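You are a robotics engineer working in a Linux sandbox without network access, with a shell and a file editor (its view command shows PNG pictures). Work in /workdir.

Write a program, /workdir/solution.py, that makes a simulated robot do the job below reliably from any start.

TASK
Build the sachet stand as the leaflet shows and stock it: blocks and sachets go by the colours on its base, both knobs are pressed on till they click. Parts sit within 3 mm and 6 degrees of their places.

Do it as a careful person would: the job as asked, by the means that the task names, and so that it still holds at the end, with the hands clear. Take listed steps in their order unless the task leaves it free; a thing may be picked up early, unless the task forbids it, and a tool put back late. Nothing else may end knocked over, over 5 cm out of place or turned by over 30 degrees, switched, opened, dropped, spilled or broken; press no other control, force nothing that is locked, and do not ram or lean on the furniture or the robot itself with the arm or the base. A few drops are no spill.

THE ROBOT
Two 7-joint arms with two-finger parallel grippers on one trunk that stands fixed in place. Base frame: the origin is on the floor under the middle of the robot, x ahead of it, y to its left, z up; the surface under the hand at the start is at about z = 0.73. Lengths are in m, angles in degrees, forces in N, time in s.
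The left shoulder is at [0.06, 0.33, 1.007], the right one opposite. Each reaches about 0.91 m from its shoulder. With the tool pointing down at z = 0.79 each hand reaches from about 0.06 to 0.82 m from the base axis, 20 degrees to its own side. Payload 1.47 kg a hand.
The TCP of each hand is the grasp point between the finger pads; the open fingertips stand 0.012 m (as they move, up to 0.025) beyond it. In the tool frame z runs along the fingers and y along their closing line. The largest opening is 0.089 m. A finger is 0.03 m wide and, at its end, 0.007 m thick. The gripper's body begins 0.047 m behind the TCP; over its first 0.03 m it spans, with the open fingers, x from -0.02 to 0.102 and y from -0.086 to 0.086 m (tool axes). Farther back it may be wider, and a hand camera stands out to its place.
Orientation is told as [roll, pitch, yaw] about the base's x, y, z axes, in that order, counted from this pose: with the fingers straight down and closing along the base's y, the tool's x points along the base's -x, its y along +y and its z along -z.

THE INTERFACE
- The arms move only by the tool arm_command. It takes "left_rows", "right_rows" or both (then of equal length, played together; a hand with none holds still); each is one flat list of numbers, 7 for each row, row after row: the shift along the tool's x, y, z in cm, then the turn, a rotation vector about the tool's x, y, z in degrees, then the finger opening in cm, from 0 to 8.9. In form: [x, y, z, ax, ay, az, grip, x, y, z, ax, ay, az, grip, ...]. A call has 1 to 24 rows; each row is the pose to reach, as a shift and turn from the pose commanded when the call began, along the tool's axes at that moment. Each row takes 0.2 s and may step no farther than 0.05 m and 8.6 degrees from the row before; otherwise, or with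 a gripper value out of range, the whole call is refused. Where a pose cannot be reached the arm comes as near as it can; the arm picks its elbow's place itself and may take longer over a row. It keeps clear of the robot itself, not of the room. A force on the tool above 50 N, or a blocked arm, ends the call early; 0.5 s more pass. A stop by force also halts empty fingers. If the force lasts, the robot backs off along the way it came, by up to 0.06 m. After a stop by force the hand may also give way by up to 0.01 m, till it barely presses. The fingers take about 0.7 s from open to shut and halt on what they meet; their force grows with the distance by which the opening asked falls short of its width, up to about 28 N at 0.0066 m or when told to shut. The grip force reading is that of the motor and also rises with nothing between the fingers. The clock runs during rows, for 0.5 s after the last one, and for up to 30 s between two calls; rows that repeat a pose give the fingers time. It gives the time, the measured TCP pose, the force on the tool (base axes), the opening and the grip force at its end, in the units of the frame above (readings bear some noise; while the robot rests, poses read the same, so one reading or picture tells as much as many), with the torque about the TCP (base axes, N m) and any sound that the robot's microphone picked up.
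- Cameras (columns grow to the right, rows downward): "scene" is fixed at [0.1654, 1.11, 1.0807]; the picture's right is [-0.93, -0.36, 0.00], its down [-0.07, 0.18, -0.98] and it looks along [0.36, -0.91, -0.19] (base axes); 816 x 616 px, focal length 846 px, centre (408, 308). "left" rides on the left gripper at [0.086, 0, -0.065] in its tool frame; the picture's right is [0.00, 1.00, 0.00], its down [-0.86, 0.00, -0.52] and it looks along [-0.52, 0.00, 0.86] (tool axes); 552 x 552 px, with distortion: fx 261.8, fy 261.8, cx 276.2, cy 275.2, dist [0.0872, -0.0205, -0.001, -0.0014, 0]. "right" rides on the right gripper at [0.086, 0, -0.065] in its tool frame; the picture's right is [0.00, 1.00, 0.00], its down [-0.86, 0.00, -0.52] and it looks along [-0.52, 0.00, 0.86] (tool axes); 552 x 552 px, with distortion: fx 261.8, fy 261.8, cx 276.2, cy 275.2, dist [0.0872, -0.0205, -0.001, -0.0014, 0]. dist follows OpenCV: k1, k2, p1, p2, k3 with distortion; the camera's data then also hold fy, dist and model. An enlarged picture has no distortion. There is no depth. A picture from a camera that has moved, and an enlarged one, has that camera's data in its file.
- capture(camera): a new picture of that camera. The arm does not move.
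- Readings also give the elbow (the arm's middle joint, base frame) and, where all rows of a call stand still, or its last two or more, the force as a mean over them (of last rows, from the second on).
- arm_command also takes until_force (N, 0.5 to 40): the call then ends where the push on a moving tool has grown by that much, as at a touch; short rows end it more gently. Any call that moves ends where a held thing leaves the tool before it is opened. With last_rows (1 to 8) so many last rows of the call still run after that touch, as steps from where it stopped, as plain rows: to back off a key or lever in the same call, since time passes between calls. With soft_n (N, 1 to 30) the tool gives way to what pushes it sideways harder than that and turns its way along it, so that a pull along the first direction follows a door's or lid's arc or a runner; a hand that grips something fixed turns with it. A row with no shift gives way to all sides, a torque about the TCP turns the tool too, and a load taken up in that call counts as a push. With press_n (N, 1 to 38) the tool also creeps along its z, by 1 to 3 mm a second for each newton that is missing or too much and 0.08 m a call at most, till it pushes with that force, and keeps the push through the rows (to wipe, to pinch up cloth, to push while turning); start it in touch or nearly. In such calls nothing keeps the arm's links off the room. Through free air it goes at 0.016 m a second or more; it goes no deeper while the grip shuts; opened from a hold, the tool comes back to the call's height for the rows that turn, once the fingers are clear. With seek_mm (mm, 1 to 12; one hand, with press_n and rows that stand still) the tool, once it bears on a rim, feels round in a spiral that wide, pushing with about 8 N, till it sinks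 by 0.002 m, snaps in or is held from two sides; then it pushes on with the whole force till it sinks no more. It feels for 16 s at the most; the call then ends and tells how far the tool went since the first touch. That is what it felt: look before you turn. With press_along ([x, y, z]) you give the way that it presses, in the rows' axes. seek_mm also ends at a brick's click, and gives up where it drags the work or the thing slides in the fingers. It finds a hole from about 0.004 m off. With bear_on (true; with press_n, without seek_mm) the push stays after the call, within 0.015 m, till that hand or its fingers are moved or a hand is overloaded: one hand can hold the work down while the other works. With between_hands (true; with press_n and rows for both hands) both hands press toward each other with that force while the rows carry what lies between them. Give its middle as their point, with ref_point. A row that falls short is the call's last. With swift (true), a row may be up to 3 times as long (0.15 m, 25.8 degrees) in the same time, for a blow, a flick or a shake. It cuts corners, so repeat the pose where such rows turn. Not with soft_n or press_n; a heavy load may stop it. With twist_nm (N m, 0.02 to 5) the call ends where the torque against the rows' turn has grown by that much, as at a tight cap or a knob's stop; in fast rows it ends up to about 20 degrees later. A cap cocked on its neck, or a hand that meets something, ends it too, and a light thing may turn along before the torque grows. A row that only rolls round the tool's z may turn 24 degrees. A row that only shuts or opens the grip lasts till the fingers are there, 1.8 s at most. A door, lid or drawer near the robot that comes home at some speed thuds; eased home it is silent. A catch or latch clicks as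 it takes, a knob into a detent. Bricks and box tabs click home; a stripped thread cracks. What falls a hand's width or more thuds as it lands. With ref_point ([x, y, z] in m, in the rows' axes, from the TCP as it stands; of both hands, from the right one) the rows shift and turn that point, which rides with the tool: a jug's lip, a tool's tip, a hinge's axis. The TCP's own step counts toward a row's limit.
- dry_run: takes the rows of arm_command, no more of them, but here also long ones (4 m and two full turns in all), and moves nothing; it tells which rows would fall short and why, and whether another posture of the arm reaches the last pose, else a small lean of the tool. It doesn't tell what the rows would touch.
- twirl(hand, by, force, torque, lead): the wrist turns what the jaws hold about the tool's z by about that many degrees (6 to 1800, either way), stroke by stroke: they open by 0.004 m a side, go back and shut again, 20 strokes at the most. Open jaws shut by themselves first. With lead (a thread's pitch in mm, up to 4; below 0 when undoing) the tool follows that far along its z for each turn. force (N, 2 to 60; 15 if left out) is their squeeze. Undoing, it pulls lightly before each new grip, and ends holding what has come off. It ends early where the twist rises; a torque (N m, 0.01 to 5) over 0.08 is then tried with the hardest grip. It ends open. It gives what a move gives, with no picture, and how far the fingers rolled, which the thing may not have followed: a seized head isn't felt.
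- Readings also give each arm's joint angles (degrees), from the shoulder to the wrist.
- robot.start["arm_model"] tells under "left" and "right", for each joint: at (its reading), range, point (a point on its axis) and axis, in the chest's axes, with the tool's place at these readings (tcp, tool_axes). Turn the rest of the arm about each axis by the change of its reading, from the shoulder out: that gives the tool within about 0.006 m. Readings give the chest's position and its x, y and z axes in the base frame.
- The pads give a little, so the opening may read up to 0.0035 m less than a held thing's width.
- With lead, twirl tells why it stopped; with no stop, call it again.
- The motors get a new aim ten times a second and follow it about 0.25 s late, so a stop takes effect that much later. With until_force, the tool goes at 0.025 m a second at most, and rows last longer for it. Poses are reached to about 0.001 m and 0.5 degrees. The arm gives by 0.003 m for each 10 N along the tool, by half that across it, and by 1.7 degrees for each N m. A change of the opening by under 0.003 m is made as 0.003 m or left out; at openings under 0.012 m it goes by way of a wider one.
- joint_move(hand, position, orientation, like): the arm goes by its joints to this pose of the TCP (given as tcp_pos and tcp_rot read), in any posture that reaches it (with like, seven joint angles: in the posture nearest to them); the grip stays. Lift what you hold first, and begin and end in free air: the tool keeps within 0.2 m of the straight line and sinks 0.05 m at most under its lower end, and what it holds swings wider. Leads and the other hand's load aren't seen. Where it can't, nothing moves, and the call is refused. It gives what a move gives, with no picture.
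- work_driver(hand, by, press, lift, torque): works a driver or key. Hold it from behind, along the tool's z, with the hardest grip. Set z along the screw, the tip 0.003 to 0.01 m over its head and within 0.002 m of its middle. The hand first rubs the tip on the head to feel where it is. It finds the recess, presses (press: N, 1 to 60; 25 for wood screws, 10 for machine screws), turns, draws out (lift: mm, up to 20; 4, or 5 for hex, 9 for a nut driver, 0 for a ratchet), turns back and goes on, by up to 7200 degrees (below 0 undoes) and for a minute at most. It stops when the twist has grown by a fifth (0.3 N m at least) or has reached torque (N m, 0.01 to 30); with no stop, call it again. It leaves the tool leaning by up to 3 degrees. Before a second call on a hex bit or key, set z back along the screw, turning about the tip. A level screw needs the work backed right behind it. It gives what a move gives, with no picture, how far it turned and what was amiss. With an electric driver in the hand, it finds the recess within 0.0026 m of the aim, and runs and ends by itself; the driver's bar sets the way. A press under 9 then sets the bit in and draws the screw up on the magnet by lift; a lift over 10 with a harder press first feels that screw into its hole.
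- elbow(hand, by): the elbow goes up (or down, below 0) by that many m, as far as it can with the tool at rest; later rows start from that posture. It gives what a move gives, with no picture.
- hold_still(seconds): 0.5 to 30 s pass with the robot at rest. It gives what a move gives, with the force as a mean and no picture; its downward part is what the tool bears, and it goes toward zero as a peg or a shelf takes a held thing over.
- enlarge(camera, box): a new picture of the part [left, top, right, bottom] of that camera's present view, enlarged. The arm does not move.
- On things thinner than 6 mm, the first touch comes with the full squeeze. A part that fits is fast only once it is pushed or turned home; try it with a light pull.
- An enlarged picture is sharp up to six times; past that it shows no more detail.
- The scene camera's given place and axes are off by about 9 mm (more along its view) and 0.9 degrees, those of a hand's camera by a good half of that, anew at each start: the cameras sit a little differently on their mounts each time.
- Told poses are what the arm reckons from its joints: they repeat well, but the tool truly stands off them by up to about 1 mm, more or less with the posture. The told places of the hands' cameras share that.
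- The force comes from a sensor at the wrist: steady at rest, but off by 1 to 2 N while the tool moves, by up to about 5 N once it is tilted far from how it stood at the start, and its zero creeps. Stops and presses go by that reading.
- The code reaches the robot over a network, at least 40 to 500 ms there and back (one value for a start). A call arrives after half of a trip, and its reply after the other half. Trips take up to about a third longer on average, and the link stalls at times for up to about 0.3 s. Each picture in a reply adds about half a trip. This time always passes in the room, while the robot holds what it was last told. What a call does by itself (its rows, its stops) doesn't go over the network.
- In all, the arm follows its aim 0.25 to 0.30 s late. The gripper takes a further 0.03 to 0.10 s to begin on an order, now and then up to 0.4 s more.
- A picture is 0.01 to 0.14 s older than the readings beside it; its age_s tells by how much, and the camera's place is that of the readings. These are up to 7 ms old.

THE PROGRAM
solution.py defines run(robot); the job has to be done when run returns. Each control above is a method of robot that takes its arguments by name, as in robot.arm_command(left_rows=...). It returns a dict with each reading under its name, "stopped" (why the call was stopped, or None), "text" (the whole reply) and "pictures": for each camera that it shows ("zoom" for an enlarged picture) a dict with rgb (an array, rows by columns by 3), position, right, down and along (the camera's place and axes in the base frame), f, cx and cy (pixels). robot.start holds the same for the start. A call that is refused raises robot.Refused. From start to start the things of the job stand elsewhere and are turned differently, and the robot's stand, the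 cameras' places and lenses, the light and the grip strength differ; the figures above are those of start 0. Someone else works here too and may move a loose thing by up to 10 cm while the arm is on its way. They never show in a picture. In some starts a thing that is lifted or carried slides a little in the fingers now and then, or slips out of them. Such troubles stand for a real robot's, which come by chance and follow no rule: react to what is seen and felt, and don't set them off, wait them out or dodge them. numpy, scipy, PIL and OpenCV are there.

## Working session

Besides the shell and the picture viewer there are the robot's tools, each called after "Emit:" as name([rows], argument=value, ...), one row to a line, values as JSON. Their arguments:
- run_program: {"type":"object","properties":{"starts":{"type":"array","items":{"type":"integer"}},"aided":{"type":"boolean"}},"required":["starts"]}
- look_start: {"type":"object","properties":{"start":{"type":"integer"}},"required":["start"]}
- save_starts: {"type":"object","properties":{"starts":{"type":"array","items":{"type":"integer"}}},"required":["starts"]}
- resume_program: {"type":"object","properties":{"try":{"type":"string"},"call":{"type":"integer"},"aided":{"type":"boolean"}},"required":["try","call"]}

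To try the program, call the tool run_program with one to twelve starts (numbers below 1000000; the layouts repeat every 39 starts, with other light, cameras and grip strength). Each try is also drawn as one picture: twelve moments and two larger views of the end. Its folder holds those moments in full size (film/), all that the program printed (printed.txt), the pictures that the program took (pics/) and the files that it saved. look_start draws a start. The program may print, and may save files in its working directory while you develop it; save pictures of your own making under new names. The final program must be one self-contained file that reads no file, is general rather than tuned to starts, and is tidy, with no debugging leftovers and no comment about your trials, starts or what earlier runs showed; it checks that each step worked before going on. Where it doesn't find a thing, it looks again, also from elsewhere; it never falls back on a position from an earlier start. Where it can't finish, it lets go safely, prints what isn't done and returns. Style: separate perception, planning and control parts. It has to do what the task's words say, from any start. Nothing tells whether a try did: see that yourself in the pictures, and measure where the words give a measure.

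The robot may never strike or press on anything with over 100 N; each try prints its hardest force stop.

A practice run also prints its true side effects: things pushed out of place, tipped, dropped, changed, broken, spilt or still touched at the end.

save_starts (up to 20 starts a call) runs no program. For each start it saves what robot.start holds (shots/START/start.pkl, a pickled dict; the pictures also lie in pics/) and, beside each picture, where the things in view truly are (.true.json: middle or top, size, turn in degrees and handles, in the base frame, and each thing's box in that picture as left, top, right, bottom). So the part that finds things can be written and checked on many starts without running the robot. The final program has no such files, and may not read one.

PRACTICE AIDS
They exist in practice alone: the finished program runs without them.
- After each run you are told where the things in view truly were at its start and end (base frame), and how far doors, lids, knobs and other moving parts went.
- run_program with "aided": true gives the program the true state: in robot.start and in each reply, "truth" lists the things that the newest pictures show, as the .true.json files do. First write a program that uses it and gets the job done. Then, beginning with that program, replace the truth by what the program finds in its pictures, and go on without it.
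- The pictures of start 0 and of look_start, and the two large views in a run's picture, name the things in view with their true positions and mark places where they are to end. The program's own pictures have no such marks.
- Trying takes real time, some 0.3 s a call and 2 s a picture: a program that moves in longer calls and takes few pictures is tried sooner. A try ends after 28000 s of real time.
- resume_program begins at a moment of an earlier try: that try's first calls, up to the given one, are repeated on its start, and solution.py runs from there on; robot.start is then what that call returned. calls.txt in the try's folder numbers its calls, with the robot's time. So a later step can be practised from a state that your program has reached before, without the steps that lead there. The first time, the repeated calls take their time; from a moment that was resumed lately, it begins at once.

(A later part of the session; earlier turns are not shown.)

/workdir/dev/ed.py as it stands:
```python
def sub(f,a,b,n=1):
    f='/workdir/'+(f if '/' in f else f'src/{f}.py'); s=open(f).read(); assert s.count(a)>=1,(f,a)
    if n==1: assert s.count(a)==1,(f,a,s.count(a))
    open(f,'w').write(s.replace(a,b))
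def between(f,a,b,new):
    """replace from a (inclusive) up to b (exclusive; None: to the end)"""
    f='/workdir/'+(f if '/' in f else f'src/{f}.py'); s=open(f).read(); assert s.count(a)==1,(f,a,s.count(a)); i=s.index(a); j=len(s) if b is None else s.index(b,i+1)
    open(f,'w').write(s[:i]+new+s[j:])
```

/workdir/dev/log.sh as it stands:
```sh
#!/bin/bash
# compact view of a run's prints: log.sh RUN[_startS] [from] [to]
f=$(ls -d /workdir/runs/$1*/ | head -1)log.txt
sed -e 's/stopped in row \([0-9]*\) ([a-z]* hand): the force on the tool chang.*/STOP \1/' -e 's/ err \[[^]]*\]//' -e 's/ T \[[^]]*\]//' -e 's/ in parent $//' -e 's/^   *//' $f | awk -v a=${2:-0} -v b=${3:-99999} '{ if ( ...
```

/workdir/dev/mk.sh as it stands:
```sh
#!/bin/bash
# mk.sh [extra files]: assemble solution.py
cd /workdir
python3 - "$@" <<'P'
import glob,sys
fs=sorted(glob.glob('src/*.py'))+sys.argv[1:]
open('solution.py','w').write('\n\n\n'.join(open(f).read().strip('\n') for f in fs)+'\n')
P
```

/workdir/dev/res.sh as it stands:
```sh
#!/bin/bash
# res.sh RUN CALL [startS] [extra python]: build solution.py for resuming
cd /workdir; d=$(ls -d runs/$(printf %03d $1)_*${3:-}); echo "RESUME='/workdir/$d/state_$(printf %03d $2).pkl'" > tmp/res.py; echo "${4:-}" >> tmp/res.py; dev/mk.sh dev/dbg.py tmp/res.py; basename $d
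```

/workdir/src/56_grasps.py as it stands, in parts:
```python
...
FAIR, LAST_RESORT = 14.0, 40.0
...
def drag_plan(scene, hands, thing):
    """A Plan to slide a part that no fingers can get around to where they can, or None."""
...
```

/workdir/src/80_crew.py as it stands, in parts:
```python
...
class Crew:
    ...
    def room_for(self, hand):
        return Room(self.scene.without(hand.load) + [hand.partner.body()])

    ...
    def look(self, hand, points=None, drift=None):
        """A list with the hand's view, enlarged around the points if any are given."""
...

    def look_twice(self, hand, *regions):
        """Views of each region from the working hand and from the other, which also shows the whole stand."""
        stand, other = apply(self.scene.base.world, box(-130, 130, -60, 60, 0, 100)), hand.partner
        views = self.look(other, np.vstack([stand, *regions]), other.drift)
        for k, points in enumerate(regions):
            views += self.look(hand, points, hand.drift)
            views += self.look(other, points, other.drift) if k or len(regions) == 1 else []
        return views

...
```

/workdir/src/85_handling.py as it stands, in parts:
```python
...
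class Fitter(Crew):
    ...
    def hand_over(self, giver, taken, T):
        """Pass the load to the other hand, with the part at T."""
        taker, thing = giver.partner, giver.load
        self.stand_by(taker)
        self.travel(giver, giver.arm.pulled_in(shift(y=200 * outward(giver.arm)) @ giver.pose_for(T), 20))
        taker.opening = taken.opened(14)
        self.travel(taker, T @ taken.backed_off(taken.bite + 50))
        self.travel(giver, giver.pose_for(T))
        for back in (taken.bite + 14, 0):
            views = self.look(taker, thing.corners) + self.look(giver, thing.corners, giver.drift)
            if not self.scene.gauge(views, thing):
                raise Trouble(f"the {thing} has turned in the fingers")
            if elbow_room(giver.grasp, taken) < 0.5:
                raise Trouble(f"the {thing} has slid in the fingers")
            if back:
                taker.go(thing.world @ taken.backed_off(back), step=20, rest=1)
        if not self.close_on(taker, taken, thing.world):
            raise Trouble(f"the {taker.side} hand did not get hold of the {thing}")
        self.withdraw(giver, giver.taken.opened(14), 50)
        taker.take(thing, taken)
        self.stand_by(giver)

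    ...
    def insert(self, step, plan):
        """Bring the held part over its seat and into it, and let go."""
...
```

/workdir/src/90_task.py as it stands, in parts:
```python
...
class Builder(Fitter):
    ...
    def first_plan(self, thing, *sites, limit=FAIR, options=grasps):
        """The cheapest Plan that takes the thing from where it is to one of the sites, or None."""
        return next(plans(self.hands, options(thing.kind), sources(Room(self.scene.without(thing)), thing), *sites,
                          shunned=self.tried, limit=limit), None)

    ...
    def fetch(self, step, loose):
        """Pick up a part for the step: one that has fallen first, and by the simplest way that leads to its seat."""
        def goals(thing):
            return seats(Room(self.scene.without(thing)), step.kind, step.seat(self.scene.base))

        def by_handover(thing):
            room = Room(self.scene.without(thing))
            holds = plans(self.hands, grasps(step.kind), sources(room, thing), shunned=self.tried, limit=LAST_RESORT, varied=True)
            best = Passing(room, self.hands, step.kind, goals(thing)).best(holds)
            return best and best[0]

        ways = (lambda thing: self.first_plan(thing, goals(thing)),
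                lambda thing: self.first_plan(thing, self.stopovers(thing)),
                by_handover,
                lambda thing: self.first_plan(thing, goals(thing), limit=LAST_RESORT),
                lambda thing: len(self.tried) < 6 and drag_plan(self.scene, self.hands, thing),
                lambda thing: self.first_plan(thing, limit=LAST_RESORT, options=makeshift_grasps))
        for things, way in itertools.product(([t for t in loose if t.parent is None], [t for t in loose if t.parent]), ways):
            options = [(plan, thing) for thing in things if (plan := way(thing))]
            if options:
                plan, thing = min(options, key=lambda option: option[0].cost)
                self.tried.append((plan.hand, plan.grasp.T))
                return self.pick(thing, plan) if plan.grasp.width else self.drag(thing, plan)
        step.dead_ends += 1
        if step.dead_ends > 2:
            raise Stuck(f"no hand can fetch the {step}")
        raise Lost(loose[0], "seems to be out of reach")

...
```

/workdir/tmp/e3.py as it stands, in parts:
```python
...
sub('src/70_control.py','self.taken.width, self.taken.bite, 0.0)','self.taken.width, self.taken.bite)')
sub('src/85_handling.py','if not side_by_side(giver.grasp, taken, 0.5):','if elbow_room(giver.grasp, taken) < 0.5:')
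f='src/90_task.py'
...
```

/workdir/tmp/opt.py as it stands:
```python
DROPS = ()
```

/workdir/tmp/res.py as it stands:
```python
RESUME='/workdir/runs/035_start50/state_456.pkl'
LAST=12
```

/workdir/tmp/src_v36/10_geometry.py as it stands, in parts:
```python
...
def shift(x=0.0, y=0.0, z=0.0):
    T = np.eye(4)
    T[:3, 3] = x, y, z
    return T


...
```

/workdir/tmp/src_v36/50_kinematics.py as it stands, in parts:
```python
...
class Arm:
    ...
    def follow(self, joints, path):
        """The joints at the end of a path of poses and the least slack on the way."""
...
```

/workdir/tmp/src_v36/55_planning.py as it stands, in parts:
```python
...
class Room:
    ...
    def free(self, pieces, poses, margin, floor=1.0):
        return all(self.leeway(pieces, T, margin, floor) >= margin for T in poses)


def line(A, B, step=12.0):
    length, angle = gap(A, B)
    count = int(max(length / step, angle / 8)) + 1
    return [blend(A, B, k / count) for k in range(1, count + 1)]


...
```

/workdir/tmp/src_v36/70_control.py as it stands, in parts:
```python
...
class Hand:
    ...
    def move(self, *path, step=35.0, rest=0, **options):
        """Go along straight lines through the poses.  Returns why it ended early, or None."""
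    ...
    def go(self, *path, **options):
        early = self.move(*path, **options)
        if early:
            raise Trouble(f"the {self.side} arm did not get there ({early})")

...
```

```bash
cd /workdir; dev/log.sh 037_start50 | cut -c1-190 | grep -v "^from" | head -90
```

```text
-- #456 0s search side rail from [ 472.28   -1.73 1113.48] (0.0s)
fit_475_finds 6.4s  []
fit_492_finds 7.3s  []
fit_509_finds 6.3s  []
fit_527_finds 6.5s  []
fit_545_finds 7.1s  ['707 True (690.3 121.0 739.3 | -69.0 76.6 -68.4)', '696 True (690.3 121.2 740.0 | -71.8 78.4 -67.5)']
== #545 970s side rail left tilt 43 w40 bite 5 at (-132 -19 20) z(0.71 0.71 0.00) open 58 cost 17.4 sites 1 (4.4s)
fit_549_locate 0.0s side_rail:247/0.76 True
at (689.3 123.4 739.3 | -69.1 76.5 -68.3)
fit_551_locate 0.0s side_rail:214/0.77 True
at (689.3 120.9 739.2 | -69.1 76.4 -68.2)
#552 1000s l [720.  250.3 763.1] F [0.0, -0.5, -1.2] w 0.058  
#553 1002s l [719.8 246.8 758.8] F [-0.4, -0.6, -1.1] w 0.058  
#555 shut w 39.6 f 22.5 F [-0.7 -0.8  1. ]
#556 1008s l [719.9 247.4 813.9] F [-0.3, -0.5, -2.0] w 0.0396  
-- #556 1008s hand_over left gives w40 bite 5 at (-132 -19 20) z(0.71 0.71 0.00), taken w6 bite 14 at (-33 0 -11) z(-0.00 0.00 1.00) at (486.0 -60.8 1019.4 | -120.4 47.1 -17.4) (1.5s)
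#557 1011s l [722.9 247.9 902.2] F [-0.9, -0.4, 0.0] w 0.0 STOP 4 (left hand): the held thing left the tool; the commanded pose is now the measured o 
the side rail slipped out of the fingers
-- #557 1011s search side rail from [712.24 117.22 877.03] (0.0s)
fit_577_finds 7.8s  ['1167 True (702.7 134.0 732.9 | 73.2 61.9 62.7)', '1007 True (703.0 134.1 732.6 | -63.1 74.3 -77.3)']
== #577 1032s side rail left tilt 15 w40 bite 5 at (89 25 20) z(-0.26 -0.97 -0.00) open 51 cost 11.6 sites 1 (2.7s)
fit_579_locate 0.0s side_rail:297/0.92 True
at (701.9 133.8 732.8 | 73.4 62.4 62.5)
fit_581_locate 0.0s side_rail:294/0.92 True
at (701.7 133.4 732.4 | 73.4 62.4 62.5)
#582 1052s l [736.2 217.2 758.9] F [0.0, -0.5, -1.2] w 0.0508  
#583 1054s l [736.4 217.3 756.1] F [0.0, -0.4, -0.8] w 0.0508 STOP 6 ( 
#585 shut w 40.0 f 22.9 F [ 0.4 -0.7  0.9]
#586 1059s l [736.6 217.8 810.8] F [-0.1, -0.6, -1.4] w 0.04  
-- #586 1059s hand_over left gives w40 bite 5 at (89 25 20) z(-0.26 -0.97 0.00), taken w6 bite 14 at (-33 0 -11) z(-0.00 0.00 1.00) at (449.9 -24.0 1030.9 | 24.7 134.0 65.0) (1.4s)
fit_591_gauge 0.5s side_rail:488/0.94 True
hold (-0.5 -0.8 -0.5 | -0.8 0.0 0.1) drift (-0.5 -0.3 -2.3 | 0.0 -0.1 0.0)
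fit_594_gauge 0.5s side_rail:509/0.95 True
hold (-0.7 -0.8 -0.3 | -1.0 -0.0 0.1) drift (-0.3 -0.1 -2.7 | -0.0 -0.2 0.0)
#595 1078s r [ 470.   -45.6 1048.9] F [-0.1, 0.4, -0.8] w 0.0196  
#596 shut w 6.0 f 22.4 F [ 0.  -0.1 -0.7]
-- #600 1087s hand_over right gives w6 bite 14 at (-33 0 -11) z(-0.00 0.00 1.00), taken w6 bite 9 at (-33 0 56) z(-0.00 0.00 -1.00) at (422.4 -22.5 1062.1 | -62.5 -79.0 -79.0) (0.5s)
fit_605_gauge 1.8s side_rail:452/0.75 True
hold (8.1 2.0 10.9 | 0.8 -3.2 0.1) drift (0.1 0.5 1.0 | 0.0 -0.0 -0.0)
fit_608_gauge 1.9s side_rail:434/0.84 True
hold (7.9 4.3 9.8 | 0.6 -1.7 0.4) drift (-0.0 -1.6 0.7 | 0.0 -0.0 -0.2)
#609 1105s l [ 429.4   43.2 1024.4] F [-0.4, -0.5, -1.7] w 0.0196  
#610 shut w 0.0 f 18.7 F [-0.4 -0.6 -1.5]
the left hand did not get hold of the side rail
-- #612 1109s hand_over right gives w6 bite 14 at (-24 4 -20) z(-0.03 -0.01 1.00), taken w6 bite 9 at (-33 0 56) z(-0.00 0.00 -1.00) at (410.1 -18.6 1050.0 | -44.3 -95.6 -98.3) (0.5s)
fit_620_gauge 1.8s side_rail:459/0.87 True
hold (3.2 4.5 2.7 | -0.0 -2.1 0.5) drift (0.5 -1.4 -0.5 | 0.0 0.0 -0.3)
fit_623_gauge 0.4s side_rail:410/0.87 True
hold (3.3 4.8 0.5 | -0.3 -3.2 0.5) drift (0.6 -1.7 -0.7 | 0.0 0.0 -0.3)
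#624 1130s l [ 427.6   27.8 1031.8] F [-0.3, -0.4, -1.5] w 0.0196  
#625 shut w 6.0 f 21.7 F [ 0.2 -0.5 -1.4]
-- #629 1141s insert left tilt 0 open/drop (13, 3) cost 2.2 (0.1s)
fit_633_measure 1.1s base:410/0.79 end_board:531/0.79 end_board:425/0.84 side_rail:505/0.95 side_rail:634/0.94 red_block:46/0.96 green_block:98/0.95 blue_block:26/1.00 True
miss (-6.5 1.4 72.9 | 0.1 1.9 0.1) hold (2.7 -0.7 2.6 | -0.1 1.5 -0.3) drift (0.7 1.1 -1.3 | 0.0 0.0 -0.1) (0.1 0.4 -1.6 | -0.1 0.2 0.1) base (630.9 104.7 730.0 | -0.0 0.0 87.1)
#634 1150s l [674.6 132.6 858.6] F [-0.1, -0.6, -1.2] w 0.006  
fit_640_measure 1.4s base:519/0.83 end_board:554/0.81 end_board:633/0.82 side_rail:559/0.92 side_rail:623/0.96 red_block:31/0.97 green_block:86/0.98 blue_block:22/1.00 True
miss (-1.2 0.6 54.0 | -0.0 0.3 0.1) hold (2.8 -0.7 2.1 | -0.0 1.4 -0.3) drift (0.5 1.3 -0.5 | 0.0 0.1 -0.1) (0.1 0.7 -1.6 | -0.0 0.2 0.0) base (630.7 104.5 730.0 | -0.0 0.0 87.1)
#641 1158s l [674.3 132.6 809.4] F [0.1, -0.6, -1.4] w 0.006  
#642 1159s l [674.3 132.6 808.6] F [0.3, -0.9, -1.3] w 0.006  
low (-0.6 0.3 4.3 | 0.0 -0.3 0.2)
fit_647_inspect 0.7s base:524/0.80 end_board:590/0.73 end_board:263/0.81 side_rail:515/0.96 side_rail:380/0.95 red_block:71/0.97 green_block:83/0.98 blue_block:41/0.80 True
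at (672.2 103.6 745.8 | 0.4 0.2 -92.8) in parent (1.1 -42.0 15.8 | 0.6 -0.2 -180.0)
fitted: side rail
Traceback (most recent call last):
File "solution.py", line 2787, in run
b.build(); b.stand_clear()
~~~~~~~^^
File "solution.py", line 2607, in build
self.carry_out(step)
~~~~~~~~~~~~~~^^^^^^
File "solution.py", line 2594, in carry_out
self.advance(step)
~~~~~~~~~~~~^^^^^^
File "solution.py", line 2726, in _a
if s.steps.index(step) > LAST: raise Stuck('enough')
^^^^^^^^^^^^^^^^^^^^^
<run_path>.Stuck: enough
END calls 647 sim 1162.1 real 237 waiting 172
```

View /workdir/runs/037_start50/film.png

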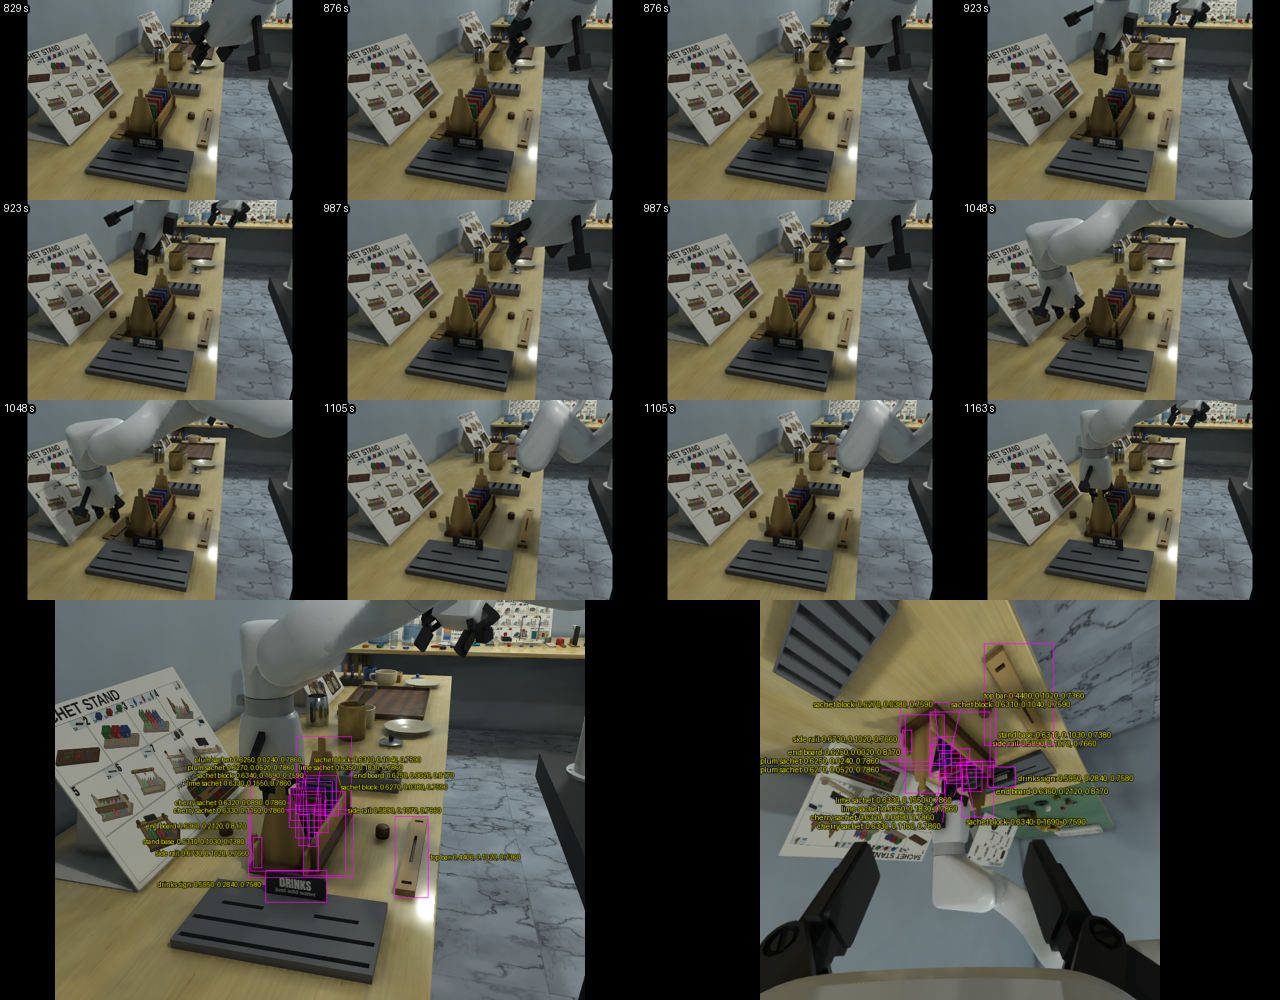

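```bash
cd /workdir; cat > tmp/e.py <<'E'
import sys; sys.path.insert(0,'dev')
from ed import *
sub('90_task','''                by_handover,
                lambda thing: self.first_plan(thing, goals(thing), limit=LAST_RESORT),
                lambda thing: len(self.tried) < 6 and drag_plan(self.scene, self.hands, thing),
''','''                lambda thing: len(self.tried) < 6 and drag_plan(self.scene, self.hands, thing),
                by_handover,
                lambda thing: self.first_plan(thing, goals(thing), limit=LAST_RESORT),
''')
sub('80_crew','''    def look_twice(self''','''    def look_from_aside(self, hand, points):
        """A view from a little beside the plane between the fingers, in which a plate shows only its edge."""
        front, room, views = hand.aim, self.room_for(hand), []
        for T in (front @ shift(y=aside) for aside in (55, -55)):
            if not views and room.free(hand.pieces, line(front, T), 12) and hand.arm.follow(hand.joints, [T])[1] > 4:
                hand.move(T, rest=1)
                views = self.look(hand, points)
                hand.go(front, rest=1)
        return views

    def look_twice(self''')
sub('85_handling','''        for back in (taken.bite + 14, 0):
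            views = self.look(taker, thing.corners) + self.look(giver, thing.corners, giver.drift)
''','''        aside = self.look_from_aside(taker, thing.corners)
        for back in (taken.bite + 14, 0):
            views = aside + self.look(taker, thing.corners) + self.look(giver, thing.corners, giver.drift)
''')
E
python3 tmp/e.py; dev/res.sh 37 545 start50 "LAST=12"
```

```text
037_start50
```

Emit:
resume_program(try="037_start50", call=545)

```text
start 50: the program ran to its end; ended at 1190 s after 123 calls; force stops 0; side effects: none; picture: runs/038_start50/film.png
truly, at the start (base frame, m): stand base middle [0.626, 0.105, 0.738], turned -95.0 degrees; end board middle [0.527, 0.322, 0.816], turned 0.0 degrees; side rail middle [0.595, 0.398, 0.755], turned 0.0 degrees; end board middle [0.663, 0.322, 0.816], turned 0.0 degrees; side rail middle [0.595, 0.36, 0.755], turned 0.0 degrees; top bar middle [0.44, 0.102, 0.736], turned -91.0 degrees; drinks sign middle [0.595, 0.284, 0.758], turned 0.0 degrees; sachet block middle [0.7, -0.086, 0.748], turned -85.0 degrees; lime sachet middle [0.58, -0.185, 0.775], turned -90.0 degrees; lime sachet middle [0.682, -0.185, 0.775], turned -90.0 degrees; sachet block middle [0.444, -0.097, 0.748], turned 63.0 degrees; cherry sachet middle [0.509, -0.185, 0.775], turned -90.0 degrees; cherry sachet middle [0.611, -0.185, 0.775], turned -90.0 degrees; sachet block middle [0.559, -0.07, 0.748], turned 0.0 degrees; plum sachet middle [0.543, -0.185, 0.775], turned -90.0 degrees; plum sachet middle [0.645, -0.185, 0.775], turned -90.0 degrees
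truly, at the end (base frame, m): stand base middle [0.631, 0.103, 0.738], turned -93.0 degrees; end board middle [0.625, -0.001, 0.817], turned -3.0 degrees; side rail middle [0.673, 0.102, 0.766], turned 87.0 degrees; end board middle [0.636, 0.209, 0.817], turned -3.0 degrees; side rail middle [0.589, 0.106, 0.766], turned -93.0 degrees; top bar middle [0.44, 0.102, 0.736], turned -91.0 degrees; drinks sign middle [0.595, 0.284, 0.758], turned 0.0 degrees; sachet block middle [0.634, 0.17, 0.759], turned -3.0 degrees; lime sachet middle [0.633, 0.155, 0.786], turned 177.0 degrees; lime sachet middle [0.635, 0.183, 0.786], turned 177.0 degrees; sachet block middle [0.631, 0.104, 0.759], turned 177.0 degrees; cherry sachet middle [0.632, 0.089, 0.786], turned 177.0 degrees; cherry sachet middle [0.633, 0.116, 0.786], turned 177.0 degrees; sachet block middle [0.627, 0.038, 0.759], turned -3.0 degrees; plum sachet middle [0.625, 0.024, 0.786], turned 177.0 degrees; plum sachet middle [0.627, 0.052, 0.786], turned 176.0 degrees
<run_path>.Stuck: enough; END calls 668 sim 1188.8 real 156 waiting 123 | fitted 1
```

```bash
cd /workdir; dev/log.sh 038_start50 | cut -c1-190 | grep -v "^from" | head -50
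```

```text
-- #545 0s drag side rail left tilt 15 by [15. -0.  0.] cost 1.3 (0.8s)
fit_549_locate 0.1s side_rail:323/0.70 True
at (688.7 118.7 739.4 | -68.9 76.7 -68.5)
fit_551_locate 0.1s side_rail:325/0.62 True
at (689.9 118.1 739.4 | -68.8 76.9 -68.7)
#552 991s l [718.  115.8 763.4] F [-0.1, -0.2, -0.3] w 0.0 STOP 24  
#554 994s l [732.6 115.9 763.5] F [-1.8, -0.3, 2.6] w 0.0  
-- #555 995s search side rail from [724.81 116.56 737.77] (0.0s)
fit_575_finds 7.5s  ['1248 True (703.6 121.2 733.4 | 71.9 66.5 65.8)', '965 True (703.9 121.2 732.8 | 69.6 64.4 67.2)']
-- #575 1015s drag side rail left tilt 15 by [  7.5  -12.99   0.  ] cost 3.6 (0.4s)
fit_577_locate 0.0s side_rail:273/0.92 True
at (703.4 120.6 732.9 | 71.2 66.2 66.2)
fit_579_locate 0.0s side_rail:226/0.84 True
at (703.2 120.7 732.8 | 71.2 66.1 66.2)
#580 1033s l [726.  112.6 763.5] F [-0.4, -0.1, -0.5] w 0.0 STOP 16  
#582 1036s l [733.6  99.5 763.5] F [-1.0, 0.0, 1.8] w 0.0  
-- #583 1037s search side rail from [730.66 106.21 732.78] (0.0s)
fit_604_finds 8.1s  ['1281 True (710.5 109.0 734.0 | 73.2 68.7 65.2)', '1166 True (710.5 109.0 734.1 | -69.8 74.4 -70.4)']
== #604 1068s side rail left tilt 0 w40 bite 5 at (25 22 20) z(0.00 -1.00 0.00) open 51 cost 8.3 sites 1 (3.2s)
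fit_608_locate 0.0s side_rail:281/0.85 True
at (709.1 108.6 732.7 | 70.9 66.7 66.7)
fit_610_locate 0.0s side_rail:216/0.95 True
at (708.8 108.6 732.5 | 71.0 66.6 66.6)
#611 1094s l [731.  131.4 755.1] F [-0.1, -0.8, -1.1] w 0.0512  
#612 1096s l [731.5 131.4 752.9] F [-0.1, -1.8, 1.3] w 0.0516  
#614 shut w 40.0 f 22.6 F [-2.  -0.5  4.4]
#615 1101s l [731.2 131.8 805.7] F [0.2, -0.3, -1.8] w 0.04  
-- #615 1101s hand_over left gives w40 bite 5 at (25 22 20) z(0.00 -1.00 0.00), taken w6 bite 14 at (-33 0 -11) z(-0.00 0.00 1.00) at (427.2 -9.9 1023.1 | -3.4 135.0 61.4) (1.7s)
fit_624_gauge 0.6s side_rail:671/0.86 True
hold (-0.4 -0.7 -0.7 | -0.4 -0.1 -0.3) drift (-0.3 0.6 -1.8 | -0.0 -0.1 0.0)
fit_627_gauge 0.7s side_rail:641/0.97 True
hold (-0.5 -0.7 -0.4 | -0.3 -0.0 -0.3) drift (-1.8 1.2 -2.2 | -0.0 -0.2 0.1)
#628 1126s r [ 450.4  -23.1 1046.8] F [-0.2, 0.0, -0.7] w 0.0196  
#629 shut w 6.0 f 21.9 F [ 0.4 -2.4 -0.9]
-- #633 1135s hand_over right gives w6 bite 14 at (-33 0 -11) z(-0.00 0.00 1.00), taken w6 bite 9 at (-33 0 56) z(-0.00 0.00 -1.00) at (422.4 -22.5 1062.1 | -62.5 -79.0 -79.0) (0.5s)
fit_641_gauge 2.7s side_rail:658/0.83 True
hold (7.5 2.1 0.8 | 0.4 1.6 0.3) drift (-0.3 0.6 -0.2 | -0.0 0.0 0.0)
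fit_644_gauge 2.4s side_rail:529/0.84 True
hold (7.9 4.2 0.9 | 0.6 1.6 0.2) drift (-0.7 -1.2 -0.6 | 0.0 0.0 0.1)
#645 1158s l [ 430.3   33.4 1021.6] F [-0.4, 0.1, -1.9] w 0.0196  
#646 shut w 6.0 f 22.5 F [ 0.3  0.  -1.7]
-- #650 1168s insert left tilt 0 open/drop (13, 3) cost 2.2 (0.1s)
fit_654_measure 1.1s base:413/0.88 end_board:535/0.87 end_board:419/0.91 side_rail:506/0.90 side_rail:676/0.91 red_block:46/0.96 green_block:98/0.94 blue_block:25/0.92 True
miss (-1.6 1.4 75.5 | 0.9 0.1 -0.1) hold (0.1 -0.7 0.1 | -0.7 -0.0 -0.3) drift (0.6 1.3 -1.2 | 0.0 0.1 -0.1) (0.1 0.5 -1.9 | -0.1 0.2 0.1) base (631.0 104.8 730.0 | -0.0 0.0 87.1)
#655 1177s l [674.7 134.6 856.2] F [-0.1, -0.4, -1.0] w 0.006  
fit_661_measure 1.2s base:570/0.91 end_board:550/0.89 end_board:639/0.93 side_rail:563/0.91 side_rail:607/0.96 red_block:33/0.94 green_block:85/0.96 blue_block:22/1.00 True
miss (-0.5 -0.1 54.3 | -0.3 -0.3 -0.1) hold (0.0 -0.7 0.1 | -0.5 -0.2 -0.2) drift (0.6 1.4 -0.9 | 0.0 0.0 -0.1) (0.1 0.8 -2.0 | -0.0 0.2 0.0) base (630.8 104.6 730.0 | -0.0 0.0 87.1)
#662 1185s l [674.3 133.6 807.7] F [-0.1, -0.9, -1.3] w 0.006  
#663 1186s l [674.5 134.2 805. ] F [-0.3, -0.3, -1.2] w 0.006  
low (-0.1 0.1 3.0 | 0.0 -0.2 -0.0)
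```

```bash
cd /workdir; dev/mk.sh dev/dbg.py tmp/opt.py; cp -r src tmp/src_v39
```

```text
(no output)
```

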